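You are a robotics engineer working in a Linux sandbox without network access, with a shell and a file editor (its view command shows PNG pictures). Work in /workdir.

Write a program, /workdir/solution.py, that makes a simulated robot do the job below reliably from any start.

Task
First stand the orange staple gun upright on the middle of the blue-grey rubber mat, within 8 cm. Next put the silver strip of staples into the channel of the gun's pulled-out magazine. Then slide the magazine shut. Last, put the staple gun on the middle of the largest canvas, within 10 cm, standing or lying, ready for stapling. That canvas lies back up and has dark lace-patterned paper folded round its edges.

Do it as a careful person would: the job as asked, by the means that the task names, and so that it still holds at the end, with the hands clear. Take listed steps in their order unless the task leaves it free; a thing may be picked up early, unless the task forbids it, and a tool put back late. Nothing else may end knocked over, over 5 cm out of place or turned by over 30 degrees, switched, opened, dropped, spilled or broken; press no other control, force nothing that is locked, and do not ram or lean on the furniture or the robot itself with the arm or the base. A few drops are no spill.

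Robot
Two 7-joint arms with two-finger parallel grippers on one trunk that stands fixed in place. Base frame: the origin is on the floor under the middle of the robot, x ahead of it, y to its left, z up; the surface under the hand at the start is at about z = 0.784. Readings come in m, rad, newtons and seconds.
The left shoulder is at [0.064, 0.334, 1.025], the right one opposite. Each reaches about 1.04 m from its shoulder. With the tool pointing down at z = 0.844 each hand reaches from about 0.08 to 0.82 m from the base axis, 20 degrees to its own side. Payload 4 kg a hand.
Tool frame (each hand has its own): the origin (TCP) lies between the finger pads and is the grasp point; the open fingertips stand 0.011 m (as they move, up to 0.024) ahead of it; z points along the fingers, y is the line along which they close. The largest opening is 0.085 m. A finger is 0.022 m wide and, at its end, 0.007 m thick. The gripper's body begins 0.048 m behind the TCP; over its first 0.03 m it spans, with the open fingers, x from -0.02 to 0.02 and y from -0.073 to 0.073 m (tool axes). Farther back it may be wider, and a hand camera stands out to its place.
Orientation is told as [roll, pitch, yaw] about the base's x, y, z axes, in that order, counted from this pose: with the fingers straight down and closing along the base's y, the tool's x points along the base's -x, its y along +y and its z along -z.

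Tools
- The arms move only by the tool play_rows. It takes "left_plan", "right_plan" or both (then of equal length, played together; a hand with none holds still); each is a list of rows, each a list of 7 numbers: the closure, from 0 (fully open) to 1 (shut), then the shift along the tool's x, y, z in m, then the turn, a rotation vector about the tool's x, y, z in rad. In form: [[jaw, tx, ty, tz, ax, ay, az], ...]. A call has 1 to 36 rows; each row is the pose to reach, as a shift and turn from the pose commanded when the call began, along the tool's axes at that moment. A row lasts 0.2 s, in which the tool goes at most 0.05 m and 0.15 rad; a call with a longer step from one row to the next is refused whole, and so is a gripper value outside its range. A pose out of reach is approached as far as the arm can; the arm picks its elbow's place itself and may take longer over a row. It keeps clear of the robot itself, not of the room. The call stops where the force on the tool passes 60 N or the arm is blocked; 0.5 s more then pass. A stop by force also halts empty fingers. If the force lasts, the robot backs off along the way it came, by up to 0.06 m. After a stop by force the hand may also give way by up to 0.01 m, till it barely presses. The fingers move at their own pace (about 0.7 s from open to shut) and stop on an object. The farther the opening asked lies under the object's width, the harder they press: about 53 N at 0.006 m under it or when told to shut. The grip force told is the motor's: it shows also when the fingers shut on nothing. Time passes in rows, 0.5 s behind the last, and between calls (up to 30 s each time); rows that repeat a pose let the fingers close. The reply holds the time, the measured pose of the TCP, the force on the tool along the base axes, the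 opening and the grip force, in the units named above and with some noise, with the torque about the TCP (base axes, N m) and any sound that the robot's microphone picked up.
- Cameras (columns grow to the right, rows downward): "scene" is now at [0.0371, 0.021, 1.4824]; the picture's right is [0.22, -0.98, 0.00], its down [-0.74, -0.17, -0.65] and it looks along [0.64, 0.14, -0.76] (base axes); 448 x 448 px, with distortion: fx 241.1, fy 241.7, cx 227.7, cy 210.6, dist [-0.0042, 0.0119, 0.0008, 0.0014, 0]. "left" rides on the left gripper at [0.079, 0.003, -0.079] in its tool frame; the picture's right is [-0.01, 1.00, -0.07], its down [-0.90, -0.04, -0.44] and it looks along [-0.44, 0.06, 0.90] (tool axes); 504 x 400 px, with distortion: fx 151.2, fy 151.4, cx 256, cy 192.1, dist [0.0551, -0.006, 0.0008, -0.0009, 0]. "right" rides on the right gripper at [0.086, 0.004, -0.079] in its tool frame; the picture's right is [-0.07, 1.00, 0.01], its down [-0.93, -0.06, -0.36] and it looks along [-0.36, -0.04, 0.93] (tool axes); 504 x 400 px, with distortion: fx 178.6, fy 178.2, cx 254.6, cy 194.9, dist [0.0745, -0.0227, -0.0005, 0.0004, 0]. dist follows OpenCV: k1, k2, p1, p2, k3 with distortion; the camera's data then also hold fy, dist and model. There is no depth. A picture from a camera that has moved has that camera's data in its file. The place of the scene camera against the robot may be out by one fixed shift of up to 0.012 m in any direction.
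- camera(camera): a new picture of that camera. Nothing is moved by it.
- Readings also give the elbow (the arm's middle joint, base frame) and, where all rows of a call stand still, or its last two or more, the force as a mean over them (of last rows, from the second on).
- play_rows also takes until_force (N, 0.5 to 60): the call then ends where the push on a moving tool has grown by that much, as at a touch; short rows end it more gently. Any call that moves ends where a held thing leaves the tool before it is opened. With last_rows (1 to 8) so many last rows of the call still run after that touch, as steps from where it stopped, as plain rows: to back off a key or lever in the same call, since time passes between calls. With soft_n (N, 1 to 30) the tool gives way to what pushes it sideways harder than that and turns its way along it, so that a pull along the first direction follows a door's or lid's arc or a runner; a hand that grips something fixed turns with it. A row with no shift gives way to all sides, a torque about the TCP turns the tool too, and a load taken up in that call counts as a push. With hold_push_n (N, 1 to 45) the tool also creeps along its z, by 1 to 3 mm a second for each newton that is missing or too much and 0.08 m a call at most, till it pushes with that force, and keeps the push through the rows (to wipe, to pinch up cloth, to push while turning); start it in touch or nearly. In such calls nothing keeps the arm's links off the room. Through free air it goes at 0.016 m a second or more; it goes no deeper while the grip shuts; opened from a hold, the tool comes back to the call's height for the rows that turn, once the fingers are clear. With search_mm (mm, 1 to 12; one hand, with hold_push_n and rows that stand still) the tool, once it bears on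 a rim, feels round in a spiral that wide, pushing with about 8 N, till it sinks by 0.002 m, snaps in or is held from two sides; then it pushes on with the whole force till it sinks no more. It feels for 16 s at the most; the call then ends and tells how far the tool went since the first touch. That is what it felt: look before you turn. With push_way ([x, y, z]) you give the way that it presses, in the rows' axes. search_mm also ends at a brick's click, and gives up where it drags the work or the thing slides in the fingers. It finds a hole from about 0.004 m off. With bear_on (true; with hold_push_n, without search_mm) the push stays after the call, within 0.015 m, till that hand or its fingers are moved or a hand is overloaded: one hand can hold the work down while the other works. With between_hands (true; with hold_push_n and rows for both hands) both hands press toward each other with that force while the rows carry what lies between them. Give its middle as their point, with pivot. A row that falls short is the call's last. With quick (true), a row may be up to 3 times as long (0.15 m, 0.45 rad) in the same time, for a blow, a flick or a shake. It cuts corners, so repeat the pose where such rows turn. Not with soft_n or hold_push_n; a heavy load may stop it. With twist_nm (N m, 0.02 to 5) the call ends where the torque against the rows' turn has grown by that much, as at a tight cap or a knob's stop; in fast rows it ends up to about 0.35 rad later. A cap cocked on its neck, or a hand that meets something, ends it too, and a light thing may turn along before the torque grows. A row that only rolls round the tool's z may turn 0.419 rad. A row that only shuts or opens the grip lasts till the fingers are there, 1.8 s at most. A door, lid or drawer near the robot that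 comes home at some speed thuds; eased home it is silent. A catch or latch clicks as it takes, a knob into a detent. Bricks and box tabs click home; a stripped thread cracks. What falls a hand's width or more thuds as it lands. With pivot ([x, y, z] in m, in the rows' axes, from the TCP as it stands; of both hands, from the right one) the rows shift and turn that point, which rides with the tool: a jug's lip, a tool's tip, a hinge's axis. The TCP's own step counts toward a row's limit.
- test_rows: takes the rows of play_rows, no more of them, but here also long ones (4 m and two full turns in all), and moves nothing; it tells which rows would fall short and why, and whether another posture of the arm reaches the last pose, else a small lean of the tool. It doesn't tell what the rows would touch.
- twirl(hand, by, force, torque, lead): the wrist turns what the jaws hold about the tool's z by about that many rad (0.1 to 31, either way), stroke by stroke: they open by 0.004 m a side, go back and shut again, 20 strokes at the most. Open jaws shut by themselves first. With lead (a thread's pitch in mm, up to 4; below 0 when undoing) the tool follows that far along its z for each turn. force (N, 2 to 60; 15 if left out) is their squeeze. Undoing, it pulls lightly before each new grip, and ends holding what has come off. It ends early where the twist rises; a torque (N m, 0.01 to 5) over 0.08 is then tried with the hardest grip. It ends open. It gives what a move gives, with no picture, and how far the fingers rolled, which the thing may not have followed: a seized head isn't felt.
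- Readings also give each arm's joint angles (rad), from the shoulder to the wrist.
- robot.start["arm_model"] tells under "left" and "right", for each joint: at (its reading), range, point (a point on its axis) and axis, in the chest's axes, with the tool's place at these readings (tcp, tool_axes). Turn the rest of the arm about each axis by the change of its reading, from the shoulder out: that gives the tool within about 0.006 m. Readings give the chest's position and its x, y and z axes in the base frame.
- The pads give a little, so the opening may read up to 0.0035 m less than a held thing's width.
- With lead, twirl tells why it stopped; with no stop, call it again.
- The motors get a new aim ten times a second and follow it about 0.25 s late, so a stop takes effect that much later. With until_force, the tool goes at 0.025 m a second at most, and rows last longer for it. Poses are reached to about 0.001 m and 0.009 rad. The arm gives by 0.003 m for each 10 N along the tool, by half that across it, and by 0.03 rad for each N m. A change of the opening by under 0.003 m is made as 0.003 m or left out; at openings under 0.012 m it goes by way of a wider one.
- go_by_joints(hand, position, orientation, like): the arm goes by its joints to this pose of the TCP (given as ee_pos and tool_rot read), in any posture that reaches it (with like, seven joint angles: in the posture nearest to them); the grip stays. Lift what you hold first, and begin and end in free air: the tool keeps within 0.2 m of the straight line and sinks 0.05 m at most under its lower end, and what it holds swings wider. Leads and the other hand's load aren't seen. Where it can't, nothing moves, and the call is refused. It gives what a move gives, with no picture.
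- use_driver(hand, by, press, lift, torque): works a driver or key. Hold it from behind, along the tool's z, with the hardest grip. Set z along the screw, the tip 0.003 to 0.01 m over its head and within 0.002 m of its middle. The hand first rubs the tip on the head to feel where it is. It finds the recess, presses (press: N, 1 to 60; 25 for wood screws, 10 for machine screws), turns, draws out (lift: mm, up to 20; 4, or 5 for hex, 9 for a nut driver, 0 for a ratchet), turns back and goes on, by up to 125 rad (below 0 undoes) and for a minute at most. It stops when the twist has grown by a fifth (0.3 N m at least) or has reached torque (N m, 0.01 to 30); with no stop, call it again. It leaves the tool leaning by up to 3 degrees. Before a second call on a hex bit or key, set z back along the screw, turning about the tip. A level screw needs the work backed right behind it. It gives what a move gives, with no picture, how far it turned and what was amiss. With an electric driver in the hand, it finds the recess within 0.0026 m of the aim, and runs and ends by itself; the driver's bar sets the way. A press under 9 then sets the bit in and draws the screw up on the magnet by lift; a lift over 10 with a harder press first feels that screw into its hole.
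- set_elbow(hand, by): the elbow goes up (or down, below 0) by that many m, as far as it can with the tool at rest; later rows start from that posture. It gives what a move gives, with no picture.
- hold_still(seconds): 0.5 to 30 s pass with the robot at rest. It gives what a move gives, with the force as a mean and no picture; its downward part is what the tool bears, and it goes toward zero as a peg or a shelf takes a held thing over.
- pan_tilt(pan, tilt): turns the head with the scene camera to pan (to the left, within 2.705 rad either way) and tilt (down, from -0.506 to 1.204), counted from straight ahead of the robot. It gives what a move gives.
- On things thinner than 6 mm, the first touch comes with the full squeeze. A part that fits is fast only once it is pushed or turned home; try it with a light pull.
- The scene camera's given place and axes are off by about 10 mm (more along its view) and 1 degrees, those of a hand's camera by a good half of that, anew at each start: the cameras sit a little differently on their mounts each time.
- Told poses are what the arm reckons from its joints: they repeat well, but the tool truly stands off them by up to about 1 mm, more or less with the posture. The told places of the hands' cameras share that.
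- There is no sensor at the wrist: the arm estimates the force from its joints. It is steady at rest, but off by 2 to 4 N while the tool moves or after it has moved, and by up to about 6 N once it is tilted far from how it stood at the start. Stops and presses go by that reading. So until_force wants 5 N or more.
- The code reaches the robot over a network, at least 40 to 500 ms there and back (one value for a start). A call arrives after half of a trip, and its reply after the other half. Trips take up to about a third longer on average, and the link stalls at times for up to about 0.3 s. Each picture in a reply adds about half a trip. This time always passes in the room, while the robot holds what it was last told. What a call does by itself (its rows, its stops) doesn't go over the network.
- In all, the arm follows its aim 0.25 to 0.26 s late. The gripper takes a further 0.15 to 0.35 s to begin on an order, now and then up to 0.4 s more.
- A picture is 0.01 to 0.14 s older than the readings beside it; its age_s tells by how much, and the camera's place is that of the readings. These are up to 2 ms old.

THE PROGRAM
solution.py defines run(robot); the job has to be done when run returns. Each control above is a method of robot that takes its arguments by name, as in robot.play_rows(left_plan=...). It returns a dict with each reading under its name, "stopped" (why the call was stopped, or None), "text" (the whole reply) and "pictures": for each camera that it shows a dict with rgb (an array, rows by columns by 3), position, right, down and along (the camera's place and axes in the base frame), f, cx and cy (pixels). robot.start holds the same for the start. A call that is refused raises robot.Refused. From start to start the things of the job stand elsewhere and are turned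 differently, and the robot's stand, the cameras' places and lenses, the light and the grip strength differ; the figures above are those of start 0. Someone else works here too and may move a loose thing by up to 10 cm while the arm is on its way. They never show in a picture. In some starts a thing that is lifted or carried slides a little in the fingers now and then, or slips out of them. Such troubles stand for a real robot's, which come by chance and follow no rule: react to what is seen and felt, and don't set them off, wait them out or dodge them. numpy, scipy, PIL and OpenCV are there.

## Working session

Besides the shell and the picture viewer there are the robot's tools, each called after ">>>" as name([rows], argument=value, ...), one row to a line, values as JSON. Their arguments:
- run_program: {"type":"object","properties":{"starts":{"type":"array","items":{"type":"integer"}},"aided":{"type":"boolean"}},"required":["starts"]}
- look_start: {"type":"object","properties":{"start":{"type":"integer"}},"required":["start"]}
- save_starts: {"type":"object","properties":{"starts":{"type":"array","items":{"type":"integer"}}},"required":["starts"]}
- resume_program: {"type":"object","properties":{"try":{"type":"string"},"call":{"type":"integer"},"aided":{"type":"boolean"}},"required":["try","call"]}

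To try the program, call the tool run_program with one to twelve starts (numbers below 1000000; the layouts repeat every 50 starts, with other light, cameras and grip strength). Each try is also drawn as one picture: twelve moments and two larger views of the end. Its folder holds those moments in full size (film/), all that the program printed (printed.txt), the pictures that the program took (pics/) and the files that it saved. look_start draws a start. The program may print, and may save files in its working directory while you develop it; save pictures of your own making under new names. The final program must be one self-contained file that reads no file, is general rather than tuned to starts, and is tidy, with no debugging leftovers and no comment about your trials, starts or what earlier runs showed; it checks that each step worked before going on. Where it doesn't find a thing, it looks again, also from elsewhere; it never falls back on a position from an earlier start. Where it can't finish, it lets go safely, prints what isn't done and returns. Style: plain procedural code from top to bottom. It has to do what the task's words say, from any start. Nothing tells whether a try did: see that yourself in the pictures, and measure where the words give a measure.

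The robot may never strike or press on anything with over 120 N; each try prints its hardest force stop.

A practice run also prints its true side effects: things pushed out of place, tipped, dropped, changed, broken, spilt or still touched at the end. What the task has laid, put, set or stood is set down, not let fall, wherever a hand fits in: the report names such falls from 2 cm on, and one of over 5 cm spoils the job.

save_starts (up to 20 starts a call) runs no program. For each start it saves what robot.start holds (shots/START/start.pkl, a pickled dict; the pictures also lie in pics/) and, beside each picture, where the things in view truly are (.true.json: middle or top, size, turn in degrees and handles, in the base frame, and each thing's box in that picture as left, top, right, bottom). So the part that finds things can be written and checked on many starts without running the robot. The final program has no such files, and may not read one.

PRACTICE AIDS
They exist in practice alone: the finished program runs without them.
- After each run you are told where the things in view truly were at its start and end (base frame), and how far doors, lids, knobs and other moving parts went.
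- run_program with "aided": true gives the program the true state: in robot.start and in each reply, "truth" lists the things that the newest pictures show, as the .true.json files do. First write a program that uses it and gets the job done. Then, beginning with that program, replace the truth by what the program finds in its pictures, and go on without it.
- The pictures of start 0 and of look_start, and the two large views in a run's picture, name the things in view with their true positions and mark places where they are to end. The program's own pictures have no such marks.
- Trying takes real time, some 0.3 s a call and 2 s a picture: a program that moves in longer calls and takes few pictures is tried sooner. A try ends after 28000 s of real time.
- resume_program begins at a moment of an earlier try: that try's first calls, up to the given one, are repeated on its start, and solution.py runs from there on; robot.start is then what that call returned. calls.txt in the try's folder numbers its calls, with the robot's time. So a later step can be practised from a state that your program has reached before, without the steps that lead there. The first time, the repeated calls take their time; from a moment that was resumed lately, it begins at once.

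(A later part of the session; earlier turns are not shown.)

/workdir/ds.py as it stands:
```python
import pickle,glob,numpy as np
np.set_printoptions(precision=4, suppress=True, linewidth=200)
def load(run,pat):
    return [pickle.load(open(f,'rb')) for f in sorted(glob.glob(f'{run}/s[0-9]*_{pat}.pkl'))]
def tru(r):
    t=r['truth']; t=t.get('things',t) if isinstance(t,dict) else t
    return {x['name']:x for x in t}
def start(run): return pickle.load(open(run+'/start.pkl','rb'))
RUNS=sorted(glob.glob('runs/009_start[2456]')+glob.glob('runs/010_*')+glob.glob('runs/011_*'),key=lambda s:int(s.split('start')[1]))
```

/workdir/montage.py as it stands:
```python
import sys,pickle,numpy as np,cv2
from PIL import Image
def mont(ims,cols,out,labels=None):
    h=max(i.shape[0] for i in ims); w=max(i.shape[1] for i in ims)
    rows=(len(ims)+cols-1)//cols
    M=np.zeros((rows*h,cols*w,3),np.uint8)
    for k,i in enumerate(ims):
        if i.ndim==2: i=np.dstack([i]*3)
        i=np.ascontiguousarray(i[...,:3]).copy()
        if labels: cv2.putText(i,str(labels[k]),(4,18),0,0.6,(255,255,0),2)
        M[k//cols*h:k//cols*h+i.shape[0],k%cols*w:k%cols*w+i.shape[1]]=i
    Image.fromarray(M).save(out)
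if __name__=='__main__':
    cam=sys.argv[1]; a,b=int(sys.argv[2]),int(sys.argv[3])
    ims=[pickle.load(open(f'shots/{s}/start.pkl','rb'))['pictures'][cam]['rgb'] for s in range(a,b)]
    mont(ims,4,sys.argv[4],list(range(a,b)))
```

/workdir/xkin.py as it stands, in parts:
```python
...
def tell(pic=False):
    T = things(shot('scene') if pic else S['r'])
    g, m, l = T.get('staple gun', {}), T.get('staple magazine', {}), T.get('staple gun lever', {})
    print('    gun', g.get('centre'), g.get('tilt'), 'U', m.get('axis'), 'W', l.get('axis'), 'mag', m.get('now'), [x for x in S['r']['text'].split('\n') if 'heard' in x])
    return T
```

```bash
cd /workdir && cat > p0.py <<'EOF'
import cv2
import numpy as np
from scipy.ndimage import map_coordinates
from scipy.optimize import least_squares
from scipy.spatial.transform import Rotation

X, Y, Z = np.eye(3)
DOWN = np.diag([-1.0, 1.0, -1.0])


# ---------------------------------------------------------------- geometry

def unit(v):
    return np.asarray(v, float) / np.linalg.norm(v)


def turn(vector):
    """Rotation matrix of a rotation vector."""
    return cv2.Rodrigues(np.asarray(vector, float))[0]


def turn_of(matrix):
    return Rotation.from_matrix(matrix).as_rotvec()


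def heading(angle):
    return np.array([np.cos(angle), np.sin(angle), 0.0])


def azimuth(v):
    return np.arctan2(v[1], v[0])


def flat(v):
    return np.array([v[0], v[1], 0.0])


def axes(z, x):
    """Axes (as columns) with this z, and with x as near to the given one as it can be."""
    z = unit(z)
    x = unit(x - z * (z @ x))
    return np.column_stack([x, np.cross(z, x), z])


# ---------------------------------------------------------------- pictures

def corrected(view, error):
    """The view with its camera shifted and turned by error, in the camera's own axes."""
    return dict(view, pos=view["pos"] + error[:3] @ view["R"], R=turn(error[3:]) @ view["R"])


def project(view, points):
    """Pixels of points; those behind the camera or far aside land outside the picture."""
    q = (points - view["pos"]) @ view["R"].T
    x, y = (q[..., i] / np.maximum(q[..., 2], 1e-3) for i in (0, 1))
    k1, k2, p1, p2, k3 = view["dist"]
    r2 = np.minimum(x * x + y * y, view["rim"])
    gain = 1 + k1 * r2 + k2 * r2 ** 2 + k3 * r2 ** 3 + np.clip(2 * (p1 * y + p2 * x), -0.02, 0.02)
    return np.stack([x * gain + p2 * r2, y * gain + p1 * r2], -1) * view["f"] + view["c"]


def rays(view, pixels):
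    seen = (pixels - view["c"]) / view["f"]
    k1, k2, p1, p2, k3 = view["dist"]
    q = seen
    for _ in range(8):
        r2 = np.minimum((q * q).sum(-1, keepdims=True), view["rim"])
        gain = 1 + k1 * r2 + k2 * r2 ** 2 + k3 * r2 ** 3 + 2 * (q @ [[p2], [p1]])
        q = (seen - r2 * [p2, p1]) / gain
    return q @ view["R"][:2] + view["R"][2]


def on_level(view, pixels, height):
    d = rays(view, pixels)
    return view["pos"] + d * (height - view["pos"][2]) / np.minimum(d[..., 2:], -1e-3)


def make_view(picture):
    height, width = picture["rgb"].shape[:2]
    f = np.array([picture["f"], picture.get("fy", picture["f"])])
    return {"rgb": np.ascontiguousarray(picture["rgb"], np.uint8), "pos": np.array(picture["position"], float),
            "R": np.array([picture["right"], picture["down"], picture["along"]], float),
            "f": f, "c": np.array([picture["cx"], picture["cy"]]), "dist": picture.get("dist", [0] * 5),
            "rim": 0.27 * (height ** 2 + width ** 2) / f[0] ** 2, "free": np.ones((height, width), np.float32)}


def past_gripper(view, tcp, tool, opening):
    """Mask of the pixels of a hand's picture that its own gripper leaves free."""
    height, width = view["free"].shape
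    d = rays(view, np.stack(np.meshgrid(np.arange(0.5, width, 2), np.arange(0.5, height, 2)), -1)) @ tool
    eye = (view["pos"] - tcp) @ tool
    tip = 0.028 - 0.013 * (opening / 0.085) ** 2
    hidden = np.zeros(d.shape[:2], bool)
    for x, ahead in ((-0.013, tip), (0.0, tip), (0.014, tip), (0.022, tip - 0.04)):
        p = eye + d * (x - eye[0]) / np.minimum(d[..., :1], -1e-3)
        out = np.abs(p[..., 1]) - opening / 2
        inner = -0.003 - np.maximum(tip - 0.04 - p[..., 2], 0) * opening / 0.085
        hidden |= (out > inner) & (p[..., 2] < np.minimum(ahead, tip - 1.1 * (out - 0.014))) | (p[..., 2] < -0.043)
    return cv2.resize((~hidden).astype(np.float32), (width, height), interpolation=cv2.INTER_NEAREST)


def level_grid(centre, half, step, angle=0.0):
    """Points of a level square about centre; the columns run along angle."""
    a = np.arange(-round(half / step), round(half / step) + 1) * step
    return centre + a[None, :, None] * heading(angle) + a[:, None, None] * heading(angle + np.pi / 2)


def sample(view, image, points):
    """What an image of the view shows at a grid of points, and which of them it sees."""
    uv = project(view, points).astype(np.float32)
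    seen = cv2.remap(view["free"], uv, None, cv2.INTER_LINEAR) > 0.99
    return cv2.remap(image, uv, None, cv2.INTER_LINEAR, borderMode=cv2.BORDER_REPLICATE), seen


def blur(image, sigma):
    return cv2.GaussianBlur(image, (0, 0), sigma)


def shrink(mask, size):
    return cv2.erode(mask.astype(np.uint8), np.ones((size, size), np.uint8)) > 0


def log_colour(view):
    return np.log(view["rgb"].astype(np.float32) + 20)


# ---------------------------------------------------------------- camera calibration

def table_matches(views, height):
    """Pixel pairs of patches of the table top that two of the views both show."""
    centre = flat(np.mean([on_level(v, v["c"] - [0, 50], height) for v in views], 0)) + height * Z
    step, half, reach = 0.0015, 14, 20
    grid = level_grid(centre, 0.33, step)
    maps = []
    for view in views:
        grey, seen = sample(view, blur(log_colour(view).mean(-1), 0.6), grid)
        seen &= np.linalg.norm(grid - view["pos"], axis=-1) < 1.9 * (view["pos"][2] - height)
        maps.append((np.tanh((blur(grey, 1.0) - blur(grey, 3.5)) / 0.03), shrink(seen, 2 * half + 7)))
    places = range(half + reach, len(grid) - half - reach, 16)
    matches = []
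    for i, (a, seen_a) in enumerate(maps):
        for j, (b, seen_b) in enumerate(maps[:i]):
            pairs = []
            for r, c in [(r, c) for r in places for c in places if seen_a[r, c] and seen_b[r, c]]:
                n = half + reach
                score = cv2.matchTemplate(b[r - n:r + n + 1, c - n:c + n + 1],
                                          a[r - half:r + half + 1, c - half:c + half + 1], cv2.TM_CCOEFF_NORMED)
                _, best, _, (x, y) = cv2.minMaxLoc(score)
                if best < 0.5 or min(x, y) < 1 or max(x, y) >= 2 * reach:
                    continue
                peak = [k - reach + (s[2] - s[0]) / (4 * s[1] - 2 * s[0] - 2 * s[2] + 1e-9)
                        for k, s in ((x, score[y, x - 1:x + 2]), (y, score[y - 1:y + 2, x]))]
                if cv2.circle(score, (x, y), 4, 0, -1).max() < best - 0.1:
                    pairs.append([grid[r, c], grid[r, c] + step * flat(peak)])
            if pairs:
                pairs = np.array(pairs)
                matches.append((i, j, project(views[i], pairs[:, 0]), project(views[j], pairs[:, 1])))
    return matches


def calibrate(views, height):
    """How a hand's camera truly sits, the table's height, and how many patches agree on that."""
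    def misfit(x):
        fixed = [corrected(v, x[:6]) for v in views]
        return np.concatenate([(on_level(fixed[i], a, x[6]) - on_level(fixed[j], b, x[6]))[:, :2]
                               for i, j, a, b in matches])

    x = np.r_[np.zeros(6), height]
    for scales in ((0.01, 0.005, 0.003, 0.002, 0.001), (0.002, 0.001, 0.001, 0.0007)):
        matches = table_matches([corrected(v, x[:6]) for v in views], x[6])
        if not matches:
            return np.zeros(6), height, 0
        for scale in scales:
            weight = 1 / (1 + (misfit(x) ** 2).sum(1, keepdims=True) / scale ** 2) / scale
            x = least_squares(lambda x: np.r_[(misfit(x) * weight).ravel(), x[:3] / 0.005, x[3:6] / 0.008],
                              x, x_scale=0.01, max_nfev=4).x
    return x[:6], x[6], int((np.linalg.norm(misfit(x), axis=1) < 0.001).sum())
EOF
cat >> ds.py <<'EOF'
import re,time
exec(open('/workdir/p0.py').read())
def tool_of(r,h): return np.array(r[h+'_ee_pos']),Rotation.from_euler('xyz',r[h+'_tool_rot']).as_matrix()@DOWN
def V(r,err=None,cam=None):
    cam=cam or list(r['pictures'])[0]; v=make_view(r['pictures'][cam])
    if cam!='scene':
        if err is not None: v=corrected(v,err[cam])
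        v['tcp'],v['tool']=tool_of(r,cam)
        v['free']=past_gripper(v,v['tcp'],v['tool'],r[cam+'_opening'])
    return v
def table_true(run):
    return tru(start(run))['strip of staples']['foot_top_z'][0]
EOF
cat > t3.py <<'EOF'
from ds import *
C={}
for run in RUNS:
    C[run]={}; out=run[5:]
    for h,p in (('left','L'),('right','R')):
        t=time.time(); e,z,n=calibrate([V(r) for r in load(run,p)],0.784); C[run][h]=e; C[run][h+'z']=z
        out+=' | %s %s dz %.1f n %d %.1fs'%(np.round(e[:3]*1000,1),np.round(np.degrees(e[3:]),1),(z-table_true(run))*1000,n,time.time()-t)
    print(out)
pickle.dump(C,open('cal.pkl','wb'))
EOF
python3 t3.py
```

```text
010_start1 | [0.5 2.3 1.5] [-0.1 -0.3  0. ] dz 0.2 n 725 0.9s | [ 1.2 -7.2  1.5] [0.1 0.2 0.4] dz 0.8 n 288 0.7s
009_start2 | [-5.8  2.5 -0.7] [ 0.2  0.  -0.2] dz -0.5 n 651 0.9s | [ 5.  -4.5  0.4] [ 0.3  0.5 -0.2] dz 0.2 n 281 0.6s
010_start3 | [0.5 7.  8.5] [0.3 0.  0.7] dz 0.3 n 623 0.9s | [-0.5  2.5 11.7] [0.9 0.8 0.2] dz 0.2 n 264 0.7s
009_start4 | [ 0.1 -1.7  1.8] [ 0.4  0.4 -0.7] dz 0.4 n 551 0.9s | [-3.9 -1.3 -1.3] [ 0.5  0.1 -0.1] dz 0.5 n 241 0.7s
009_start5 | [ -2.1   4.6 -10.8] [-0.1 -0.2 -0.2] dz 1.5 n 814 1.0s | [-3.9 -6.1  8.4] [-0.2  0.5  0.1] dz 0.6 n 157 0.7s
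009_start6 | [2.7 1.  7. ] [0.3 0.4 0.1] dz 0.6 n 682 1.0s | [-1.6  6.3 11.7] [-0.5 -0.4  0.5] dz -0.4 n 270 0.7s
010_start7 | [-0.5  2.5 -4.6] [0.1 0.1 0.3] dz -1.5 n 572 1.0s | [2.6 3.  5.3] [-0.2 -0.5  0.1] dz 0.2 n 239 0.7s
010_start8 | [ 0.2 -0.9 -7.6] [ 0.3 -0.  -0.9] dz -1.7 n 555 1.1s | [ 1.2 -2.1 -4.7] [ 0.4 -0.1  0.3] dz -0.1 n 458 0.8s
010_start9 | [4.8 1.  4.6] [-0.3  0.3  0.1] dz -0.1 n 514 0.9s | [ 0.2 -3.2  1.5] [-0.4  0.1  0.3] dz 0.4 n 374 0.7s
010_start10 | [0.5 0.6 0.8] [ 1.   0.3 -0.2] dz 0.1 n 578 0.9s | [ 2.   7.3 -0.1] [0.1 0.1 0.3] dz 0.4 n 385 0.7s
011_start11 | [-5.4  0.3 10.5] [-0.4  0.1 -0.1] dz 0.2 n 641 1.0s | [-1.1  9.3 -0.1] [ 0.4 -0.  -0.3] dz 0.0 n 474 0.8s
011_start12 | [-2.7  4.3 -4.6] [-0.6 -0.1 -0.6] dz 0.6 n 509 1.0s | [ 1.2 -0.3  3.5] [-0.5 -0.6  0.1] dz 0.4 n 333 0.7s
011_start13 | [5.4 2.8 7.8] [ 0.5 -0.5  0.4] dz -0.1 n 506 1.1s | [-9.  -3.3 -0.5] [ 0.1 -0.4 -0.2] dz -0.0 n 408 0.7s
011_start14 | [-3.4 -2.   6.7] [-0.2 -0.2  0.2] dz -1.9 n 562 1.0s | [-1.6  0.3 -1.9] [ 0.2 -0.3  0.4] dz 0.7 n 314 0.8s
011_start15 | [ 2.1 -1.9  0.6] [ 0.8 -0.4 -0.1] dz -0.5 n 633 1.0s | [3.3 5.7 7.8] [-0.8 -0.1 -0.9] dz 0.4 n 326 0.7s
011_start16 | [-6.9 -4.7 -5.6] [-0.4  0.5  0.1] dz -0.9 n 547 1.0s | [ 0.8 -1.2  2.2] [-0.2  0.1  0.3] dz -1.0 n 370 0.7s
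011_start17 | [ 5.7  4.7 -5.8] [-0.7 -0.  -0.4] dz 0.6 n 749 1.0s | [ 4.1 -0.9  5.5] [ 0.2  0.  -0.3] dz 0.6 n 276 0.7s
011_start18 | [-4.5 -6.4  3.5] [ 0.3 -0.5  0.5] dz -0.9 n 612 1.0s | [-2.3 -0.5 -2.2] [-0.5  0.3 -0.4] dz -0.3 n 419 0.8s
011_start19 | [0.1 4.  2.9] [0.4 0.2 0.7] dz -0.7 n 590 0.9s | [  6.9  -5.6 -13.2] [ 0.  -0.3 -0.7] dz -1.0 n 418 0.7s
011_start20 | [-3.1  3.5  3.3] [-0.1  0.1 -0.1] dz -0.2 n 525 1.0s | [-2.7  0.2  9.1] [-0.1 -0.1  0.1] dz 0.3 n 164 0.6s
011_start21 | [-1.   2.3  1.1] [0.5 0.1 0.1] dz 0.6 n 551 1.0s | [-0.7 -3.5 14.4] [-0.1 -0.4  0. ] dz -0.7 n 257 0.8s
011_start22 | [ 2.5 -3.   3.4] [-0.1 -0.1  0.2] dz -1.0 n 552 0.9s | [ 0.1 -4.4  6.1] [0.  0.6 0.3] dz 0.5 n 416 0.7s
```

```bash
cd /workdir && cat >> ds.py <<'EOF'
import os
CAL=pickle.load(open('cal.pkl','rb')) if os.path.exists('cal.pkl') else {}
def gun_t(r):
    T=tru(r)
    U=unit(T['staple magazine']['axis']); W=unit(T['staple gun lever']['axis']); Vv=unit(np.cross(U,W))
    return np.array(T['staple gun']['centre'])-0.0595*Vv,np.column_stack([U,np.cross(Vv,U),Vv])
EOF
cat > t4.py <<'EOF'
from ds import *
from vis0 import grid as G
def mean(pat,fn,ra,rb,res,idx=None):
    A,B=np.meshgrid(np.arange(*ra,res),np.arange(*rb,res)); P=fn(A,B); s=0;n=0
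    for run in RUNS:
        rs=load(run,pat)
        for r in (rs if idx is None else [rs[i] for i in idx]):
            try: o,M=gun_t(r)
            except KeyError: continue
            v=V(r,CAL[run]); im,seen=sample(v,v['rgb'].astype(np.float32),o+P@M.T); s=s+im*seen[...,None]; n=n+seen[...,None]
    return G((255*(s/np.maximum(n,1)/255)**0.8).astype(np.uint8),ra,rb,res)
ra=(-0.11,0.22); res=0.00022
a=mean('R',lambda A,B:np.stack([A,0*A+0.014,B],-1),ra,(-0.015,0.165),res,[0,2,3])
b=mean('gunL2',lambda A,B:np.stack([A,B,0*A+0.011],-1),ra,(-0.03,0.03),res)
c=mean('ch2',lambda A,B:np.stack([A,B,0*A+0.011],-1),ra,(-0.03,0.03),res)
cv2.imwrite('v/a.png',np.vstack([a,b,c])[...,::-1])
EOF
python3 t4.py
```

```text
(no output)
```

View /workdir/v/a.png

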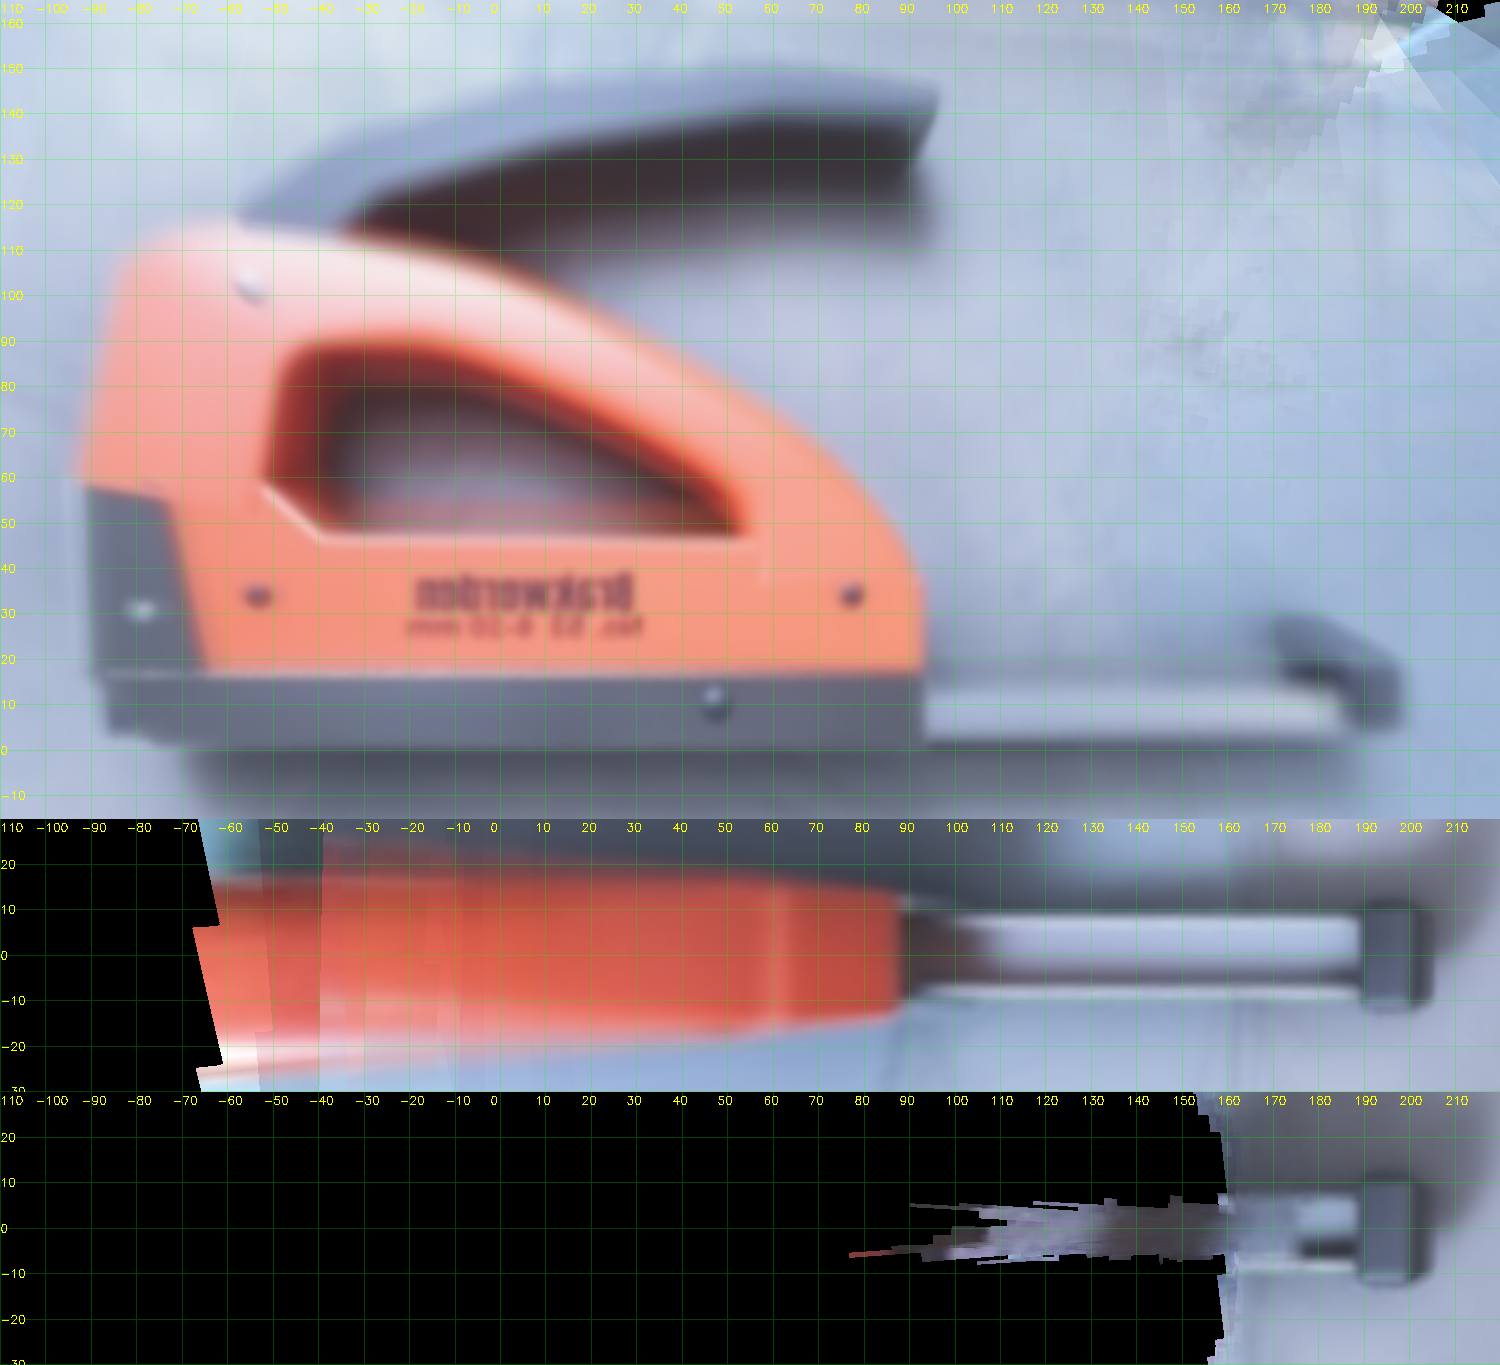

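```bash
cd /workdir && cat > p1.py <<'EOF'


# ---------------------------------------------------------------- finding the gun
# A gun pose is (origin, frame): the middle of its sole, and as columns the directions
# to its rear, to its side and to its top. Outlines are (rearward, upward, half thickness).

BODY = np.array([(-64, 17, 12), (94, 17, 12), (94, 36, 11.5), (86, 50, 10), (70, 67, 9), (50, 81, 9), (25, 96, 9),
                 (0, 107, 9), (-25, 113, 10), (-60, 117, 11), (-72, 115, 11), (-82, 107, 12), (-93, 58, 12),
                 (-72, 54, 12)]) / 1000
HOLE = np.array([(-52, 58, 12), (-39, 46, 12), (55, 46, 12), (53, 54, 10), (42, 64, 9), (20, 78, 9), (0, 87, 9),
                 (-15, 91, 9), (-40, 90, 11), (-47, 84, 12)]) / 1000
LEVER = np.array([(-57, 117, 10), (-34, 135, 10), (8, 146, 10), (63, 151, 10), (97, 146, 10), (92, 131, 10),
                  (60, 134, 10), (10, 128, 10), (-25, 115, 10)]) / 1000
NOSE = np.array([(-92, 2, 12), (-62, 2, 12), (-72, 53, 12), (-94, 57, 12)]) / 1000
GUN_MIDDLE = np.array([0.0, 0.0, 0.0595])


def at(pose, local):
    return pose[0] + np.asarray(local) @ pose[1].T


def faces(outline):
    return np.array([outline[:, [0, 2, 1]] * [1, side, 1] for side in (1, -1)])


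def prism(view, pose, outlines):
    """Mask of a slab of the gun whose faces have these outlines."""
    mask = np.zeros(view["free"].shape, np.uint8)
    rings = [np.round(np.clip(project(view, at(pose, faces(o))), -3000, 3000) * 8).astype(np.int32) for o in outlines]
    for side in (0, 1):
        cv2.fillPoly(mask, [ring[side] for ring in rings], 1, shift=3)
    for a, b in rings:
        for quad in np.stack([a, np.roll(a, 1, 0), np.roll(b, 1, 0), b], 1):
            cv2.fillPoly(mask, [quad], 1, shift=3)
    return mask > 0


def signed_distance(mask):
    inside, outside = (cv2.distanceTransform(m.astype(np.uint8), cv2.DIST_L2, 5) for m in (mask, ~mask))
    return np.clip(np.where(mask, 0.5 - inside, outside - 0.5), -300, 300)


def read(image, pixels):
    return map_coordinates(image, [pixels[..., 1], pixels[..., 0]], order=1, mode="nearest")


def mark_orange(view):
    """Adds the orange patches of the picture to the view."""
    rgb = blur(view["rgb"].astype(np.float32), 0.7)
    red, green = rgb[..., 0] + 10, rgb[..., 1] + 10
    cast = np.clip(np.median(red / green), 0.8, 1.2)
    excess = red - np.minimum(green * cast, 265)
    share = excess / red
    mask = (share > 0.14) & (red - green > 15) & (excess > 0.45 * cv2.dilate(excess, np.ones((5, 5))))
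    mask |= (share > 0.5) & (excess > 30)
    _, labels = cv2.connectedComponents(mask.astype(np.uint8), connectivity=4)
    strong = np.bincount(labels.ravel(), ((share > 0.36) & (excess > 45) & mask).ravel())
    view["patches"] = labels * (strong > 3 + 0.03 * np.bincount(labels.ravel()))[labels]
    view["orange"] = view["patches"] > 0
    view["to_orange"] = blur(signed_distance(view["orange"]), 0.8)
    view["clear"] = (view["free"] > 0) & ((rgb.min(-1) < 235) | view["orange"])


def gun_masks(view, pose):
    """Where the gun would show orange, and where the picture can tell."""
    shape = prism(view, pose, [BODY, HOLE])
    eye = (view["pos"] - pose[0]) @ pose[1]
    clear = view["clear"]
    if eye[2] + 0.3 * eye[0] > 0.13:
        clear = clear & ~prism(view, pose, [LEVER])
    if eye[0] < -0.1:
        clear = clear & ~prism(view, pose, [NOSE])
    return shape, clear


def gun_match(view, pose):
    """Overlap, 0 to 1, of the gun in this pose with the orange patches that it touches."""
    shape, clear = gun_masks(view, pose)
    touched = np.bincount(view["patches"][shape], minlength=view["patches"].max() + 1) > 0
    orange = touched[view["patches"]] & view["orange"]
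    return np.count_nonzero(shape & orange & clear) / (np.count_nonzero((shape | orange) & clear) + 20)


def nudged(pose, x):
    frame = turn(x[3:]) @ pose[1]
    return at(pose, GUN_MIDDLE) + x[:3] - frame @ GUN_MIDDLE, frame


def fit_gun(view, guess, leeway, scales=(12, 6, 3, 1.5, 1)):
    """Fits the gun's silhouette; leeway is how far each shift and turn may stray from the guess."""
    rings = [ring for outline in (BODY, HOLE) for ring in faces(outline)]
    rim = np.concatenate([np.linspace(a, b, int(np.linalg.norm(a - b) / 0.004) + 1, endpoint=False)
                          for ring in rings for a, b in zip(ring, np.roll(ring, 1, 0))]
                         + [faces(BODY)[0] * [1, k, 1] for k in (-0.6, -0.2, 0.2, 0.6)])
    x = np.zeros(6)
    for scale in scales:
        shape, clear = gun_masks(view, nudged(guess, x))
        pixels = project(view, at(nudged(guess, x), rim))
        inner = np.pad(shrink(clear, 5)[3:-3, 3:-3], 3).astype(np.float32)
        used = (read(shrink(shape, 3).astype(np.float32), pixels) < 0.7) & (read(inner, pixels) > 0.9)
        if used.sum() < 10:
            break
        weight = 0.5 / np.hypot(scale, read(view["to_orange"], pixels[used]) ** 2 / scale)

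        def misfit(x):
            return np.r_[weight * read(view["to_orange"], project(view, at(nudged(guess, x), rim[used]))), x / leeway]

        x = least_squares(lambda dx: misfit(x + dx), np.zeros(6), x_scale=[0.01] * 3 + [0.1] * 3, max_nfev=6).x + x
    return nudged(guess, x), gun_match(view, nudged(guess, x))


def find_resting_gun(view, table, guess=None):
    """The gun as it lies or stands in the picture, and how well that matches."""
    leeway = np.array([0.05, 0.05, 0.002, 0.03, 0.03, 0.5])
    best = fit_gun(view, guess, leeway) if guess else (None, 0.0)
    if best[1] > 0.85:
        return best
    sizes = np.bincount(view["patches"].ravel())
    guesses = []
    for label in 1 + np.argsort(-sizes[1:])[:4]:
        if sizes[label] < 25:
            break
        pixels = np.argwhere(view["patches"] == label)[::3, ::-1]
        area = np.maximum(-rays(view, pixels)[:, 2], 0.3) ** -3.0
        for side in (1, -1, 0):
            height = table + (0.016 if side else 0.063)
            middle = np.average(on_level(view, pixels, height), 0, area) if side else on_level(view, pixels.mean(0), height)
            if not (0.15 < middle[0] < 1.15 and -0.7 < middle[1] < 0.5):
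                continue
            for angle in np.radians(np.arange(0, 360, 20)):
                frame = axes(side * np.cross(heading(angle), Z) if side else Z, heading(angle))
                pose = middle - frame @ [-0.01, 0, 0.058], frame
                guesses.append((gun_match(view, pose) * min(sizes[label], 300) ** 0.3, side, pose))
    guesses.sort(key=lambda g: -g[0])
    for side in (1, -1, 0):
        for _, _, pose in [g for g in guesses if g[1] == side][:3]:
            best = max(best, fit_gun(view, pose, leeway, (20, 12, 6, 3, 1.5, 1)), key=lambda found: found[1])
    return best
EOF
echo "exec(open('/workdir/p1.py').read())" >> ds.py
cat >> ds.py <<'EOF'
from montage import mont
def draw_gun(v,pose):
    im=v['rgb'].copy()
    for m,c in ((v['orange'],(0,0,255)),(v['free']>0,(255,255,0)))+(((prism(v,pose,[BODY,HOLE]),(0,255,0)),) if pose else ()):
        im[m&~shrink(m,3)]=c
    return im
def perr(p,t):
    if p is None: return np.ones(6)*999
    return np.r_[(at(p,GUN_MIDDLE)-at(t,GUN_MIDDLE))@t[1]*1000,np.degrees(turn_of(t[1].T@p[1]))]
EOF
cat > t5.py <<'EOF'
from ds import *
import sys
bad=[];names=[]
for spec in sys.argv[1:]:
    pat,i=spec.split(':'); E=[];Sc=[];t0=time.time()
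    for run in RUNS:
        rs=load(run,pat)
        if not rs or (run.startswith('runs/009') and pat[:4]=='nose'): continue
        r=rs[int(i)]
        try: t=gun_t(r)
        except KeyError: continue
        v=V(r,CAL[run]); mark_orange(v); p,s=find_resting_gun(v,CAL[run]['rightz']); e=perr(p,t)
        lim=(35,15) if 'scene' in r['pictures'] else (5,5)
        if np.abs(e[:3]).max()>lim[0] or np.abs(e[3:]).max()>lim[1]: print('  bad',run,spec,np.round(e,1),round(s,2)); bad.append(draw_gun(v,p)); names.append(run[9:]+spec)
        else: E.append(e);Sc.append(s)
    print(spec,len(E),'mean',np.round(np.mean(E,0),1),'sd',np.round(np.std(E,0),1),'score min %.2f med %.2f'%(min(Sc),np.median(Sc)),'%.1fs'%((time.time()-t0)/len(RUNS)))
if bad: mont(bad[:9],3,'v/a.png',names[:9])
EOF
rm -f v/a.png; python3 t5.py scene:0 R:0 R:1 R:3 pregrasp:0 nose0:0 nose1:0
```

```text
  bad runs/010_start1 scene:0 [  14.6   49.4  -23.6  -32.6 -110.9 -107.9] 0.44
  bad runs/009_start2 scene:0 [ 39.9   1.    6.7 172.4  -1.5 -46. ] 0.49
  bad runs/010_start3 scene:0 [-33.5   0.9  15.6 175.3  -2.4 -17.3] 0.52
  bad runs/009_start4 scene:0 [-27.4   1.6  -3.7 171.4  -1.5 -50.2] 0.48
  bad runs/009_start5 scene:0 [   3.    49.9   -5.4  -32.3 -111.1 -108.1] 0.51
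  bad runs/009_start6 scene:0 [ 37.8  48.7   2.1 -50.4 -95.5 -92.7] 0.26
  bad runs/010_start7 scene:0 [  -8.    50.6  -17.8  -30.2 -110.7 -109.6] 0.52
  bad runs/010_start8 scene:0 [ -18.9   50.4  -10.   -42.5 -101.   -99.9] 0.36
  bad runs/010_start9 scene:0 [   2.5   48.7  -36.8  -44.7 -100.6  -98. ] 0.22
  bad runs/010_start10 scene:0 [  13.6   50.7  -22.6  -42.3 -101.1 -100.1] 0.41
  bad runs/011_start11 scene:0 [   1.3   50.1  -39.4  -22.9 -115.6 -114.4] 0.44
  bad runs/011_start12 scene:0 [  15.    50.8  -10.4  -35.6 -106.7 -105.6] 0.4
  bad runs/011_start13 scene:0 [ 21.6   1.7 -26.2 176.9  -0.1 -30.2] 0.48
  bad runs/011_start14 scene:0 [-24.5   2.9  22.9  -0.1 167.6  -0.7] 0.31
  bad runs/011_start15 scene:0 [  20.6   50.6  -29.3  -30.2 -110.7 -109.6] 0.6
  bad runs/011_start16 scene:0 [  1.4   1.1  11.5 177.6  -0.1 -25.9] 0.51
  bad runs/011_start17 scene:0 [ 34.4   1.2  -0.6 174.1  -1.4 -39.1] 0.51
  bad runs/011_start18 scene:0 [   9.3   50.1   -8.5  -33.2 -108.5 -107.4] 0.4
  bad runs/011_start19 scene:0 [-10.2  -0.3 -14.4 174.3  -1.4 -38.7] 0.43
  bad runs/011_start20 scene:0 [  69.2   48.8   -6.6  -43.6 -102.   -99.2] 0.23
  bad runs/011_start21 scene:0 [-11.6   0.7  12.3 177.5  -1.2 -17. ] 0.49
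  bad runs/011_start22 scene:0 [  12.3   49.7   -5.3  -30.2 -112.6 -109.6] 0.41
numpy/_core/fromnumeric.py:3860: RuntimeWarning: Mean of empty slice.
  return _methods._mean(a, axis=axis, dtype=dtype,
numpy/_core/_methods.py:144: RuntimeWarning: invalid value encountered in scalar divide
  ret = ret.dtype.type(ret / rcount)
numpy/_core/_methods.py:222: RuntimeWarning: Degrees of freedom <= 0 for slice
  ret = _var(a, axis=axis, dtype=dtype, out=out, ddof=ddof,
numpy/_core/_methods.py:180: RuntimeWarning: invalid value encountered in divide
  arrmean = um.true_divide(arrmean, div, out=arrmean,
numpy/_core/_methods.py:214: RuntimeWarning: invalid value encountered in scalar divide
  ret = ret.dtype.type(ret / rcount)
Traceback (most recent call last):
  File "/workdir/t5.py", line 16, in <module>
    print(spec,len(E),'mean',np.round(np.mean(E,0),1),'sd',np.round(np.std(E,0),1),'score min %.2f med %.2f'%(min(Sc),np.median(Sc)),'%.1fs'%((time.time()-t0)/len(RUNS)))
                                                                                                              ~~~^^^^
ValueError: min() iterable argument is empty
```

```bash
cd /workdir && rm -f v/a.png; sed -i 's/min(Sc)/min(Sc or [0])/' t5.py; python3 t5.py R:0 R:1 R:3 pregrasp:0 nose0:0 nose1:0 2>&1 | tail -40
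```

```text
  bad runs/011_start14 pregrasp:0 [-4.3  6.   3.   0.1 -0.4 -0.4] 0.84
  bad runs/011_start15 pregrasp:0 [ 3.2  2.3  7.8 -0.9 -1.3  0.4] 0.93
pregrasp:0 19 mean [-2.2  1.9  2.2 -1.  -0.2 -0.4] sd [0.9 1.5 1.1 0.9 0.4 0.3] score min 0.78 med 0.84 0.3s
  bad runs/010_start1 nose0:0 [999. 999. 999. 999. 999. 999.] 0.0
  bad runs/010_start3 nose0:0 [999. 999. 999. 999. 999. 999.] 0.0
  bad runs/010_start7 nose0:0 [999. 999. 999. 999. 999. 999.] 0.0
  bad runs/010_start8 nose0:0 [999. 999. 999. 999. 999. 999.] 0.0
  bad runs/010_start9 nose0:0 [999. 999. 999. 999. 999. 999.] 0.0
  bad runs/010_start10 nose0:0 [999. 999. 999. 999. 999. 999.] 0.0
  bad runs/011_start12 nose0:0 [999. 999. 999. 999. 999. 999.] 0.0
  bad runs/011_start13 nose0:0 [999. 999. 999. 999. 999. 999.] 0.0
  bad runs/011_start14 nose0:0 [999. 999. 999. 999. 999. 999.] 0.0
  bad runs/011_start15 nose0:0 [999. 999. 999. 999. 999. 999.] 0.0
  bad runs/011_start16 nose0:0 [999. 999. 999. 999. 999. 999.] 0.0
  bad runs/011_start17 nose0:0 [999. 999. 999. 999. 999. 999.] 0.0
  bad runs/011_start18 nose0:0 [-6.3 -2.  -0.8  0.3  0.1 -1.1] 0.94
  bad runs/011_start19 nose0:0 [999. 999. 999. 999. 999. 999.] 0.0
  bad runs/011_start20 nose0:0 [999. 999. 999. 999. 999. 999.] 0.0
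  bad runs/011_start21 nose0:0 [999. 999. 999. 999. 999. 999.] 0.0
  bad runs/011_start22 nose0:0 [999. 999. 999. 999. 999. 999.] 0.0
nose0:0 1 mean [-0.7 -2.2 -0.7  0.1  3.2 -3.7] sd [0. 0. 0. 0. 0. 0.] score min 0.78 med 0.78 0.0s
  bad runs/010_start1 nose1:0 [-19.8  -5.    0.3  -0.6   0.1  -3.2] 0.85
  bad runs/010_start3 nose1:0 [-14.5  -3.5  -0.5  -0.6  -0.2  -1.8] 0.84
  bad runs/010_start7 nose1:0 [-19.8  -3.4  -0.6  -0.5  -0.3  -2.7] 0.87
  bad runs/010_start8 nose1:0 [-20.9   3.9  -1.6   0.6  -0.    2.3] 0.82
  bad runs/010_start9 nose1:0 [-14.4  -4.4  -1.1  -0.8  -0.2  -3.2] 0.88
  bad runs/010_start10 nose1:0 [-22.   -1.6  -1.1   0.1  -0.   -0.3] 0.88
  bad runs/011_start11 nose1:0 [ -78.6   49.5   -0.5  -30.9 -111.  -114.2] 0.79
  bad runs/011_start12 nose1:0 [-24.5  -4.3  -1.2  -0.6   0.1  -2.7] 0.82
  bad runs/011_start13 nose1:0 [-18.8   2.6  -0.6   1.2  -0.2   1. ] 0.84
  bad runs/011_start14 nose1:0 [-26.9  -5.2   0.4  -1.2   0.2  -2.9] 0.81
  bad runs/011_start15 nose1:0 [-14.9   3.1  -0.3   1.   -0.1   1.7] 0.87
  bad runs/011_start16 nose1:0 [-19.4   3.5  -1.6   1.   -0.3   2.5] 0.84
  bad runs/011_start17 nose1:0 [-20.5  -4.2  -1.3  -0.7  -0.2  -2.4] 0.87
  bad runs/011_start18 nose1:0 [-21.5  -4.   -0.9  -0.8  -0.1  -3.1] 0.8
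  bad runs/011_start19 nose1:0 [-23.1  -3.3  -1.2  -0.6   0.1  -0.7] 0.82
  bad runs/011_start20 nose1:0 [-20.8   1.2  -0.4   0.3  -0.2  -0. ] 0.9
  bad runs/011_start21 nose1:0 [-19.2  -0.3  -0.9  -1.2   0.1  -0.9] 0.82
  bad runs/011_start22 nose1:0 [-20.    3.3  -0.1   0.6  -0.1   1.6] 0.82
nose1:0 0 mean nan sd nan score min 0.00 med nan 0.2s
```

```bash
cd /workdir && python3 t5.py R:0 R:1 R:3 pregrasp:0 2>&1 | tail -22 | cut -c1-150; cat > t6.py <<'EOF'
from ds import *
import sys
ims=[];names=[]
for spec in sys.argv[1:]:
    s,pat,i=spec.split(':'); run=[r for r in RUNS if r.endswith('start'+s)][0]; r=load(run,pat)[int(i)]
    v=V(r,CAL[run]); mark_orange(v); ims.append(draw_gun(v,gun_t(r))); names.append(spec)
mont(ims,3,'v/a.png',names)
EOF
rm v/a.png; python3 t6.py 14:pregrasp:0 15:R:3 12:nose1:0 12:nose2:0 12:way:0 13:way:0 12:gunL1:0 12:stood:0 3:held:0
```

```text
  bad runs/009_start5 R:1 [-1.1 -0.3  5.9 -2.3  0.3 -0.1] 0.72
  bad runs/009_start6 R:1 [ -5.3  48.2 -17.1 -91.5  12.3  10.6] 0.66
  bad runs/010_start7 R:1 [-3.7  0.3  6.  -0.3  0.3 -0.5] 0.74
  bad runs/010_start8 R:1 [-2.5  0.7  5.8  0.5  0.   0.6] 0.71
  bad runs/010_start10 R:1 [-2.7  0.3  5.8  1.1 -0.6 -0.2] 0.74
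  bad runs/011_start13 R:1 [-1.3  0.2  5.  -0.4  0.6  1.1] 0.75
  bad runs/011_start14 R:1 [ 0.9  1.2  6.  -0.2  0.8 -0.3] 0.73
  bad runs/011_start15 R:1 [  2.1  50.2 -25.  -90.6   5.3   5.6] 0.67
  bad runs/011_start16 R:1 [-2.6 -1.   5.9  1.1 -0.1  0.4] 0.76
  bad runs/011_start17 R:1 [-4.4  2.2  7.1 -2.1 -0.  -0.5] 0.71
  bad runs/011_start20 R:1 [-5.2  0.4  9.  -1.8 -0.9 -1.1] 0.71
  bad runs/011_start21 R:1 [-2.7 -1.1  6.5 -1.1  0.7 -1. ] 0.68
  bad runs/011_start22 R:1 [  5.   48.8 -31.9 -91.8   0.7  -0.5] 0.63
R:1 6 mean [-1.2  0.2  3.1 -0.3 -0.5 -0.1] sd [0.8 1.  1.1 0.8 0.9 0.4] score min 0.65 med 0.70 0.3s
  bad runs/010_start10 R:3 [ 0.5  6.4  0.1  0.8  0.1 -0.3] 0.9
  bad runs/011_start11 R:3 [ 0.8  6.4 -0.2  1.2 -0.1 -0.6] 0.85
  bad runs/011_start14 R:3 [ 0.8  7.5  0.   1.2  0.8 -0.6] 0.84
R:3 19 mean [-0.1  2.3 -0.1  0.1  0.1  0.2] sd [0.9 1.7 0.5 0.9 0.2 0.6] score min 0.71 med 0.79 0.3s
  bad runs/010_start3 pregrasp:0 [-0.4 -3.2  1.9 -5.   0.1 -0.3] 0.93
  bad runs/011_start14 pregrasp:0 [-4.3  6.   3.   0.1 -0.4 -0.4] 0.84
  bad runs/011_start15 pregrasp:0 [ 3.2  2.3  7.8 -0.9 -1.3  0.4] 0.93
pregrasp:0 19 mean [-2.2  1.9  2.2 -1.  -0.2 -0.4] sd [0.9 1.5 1.1 0.9 0.4 0.3] score min 0.78 med 0.84 0.3s
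```

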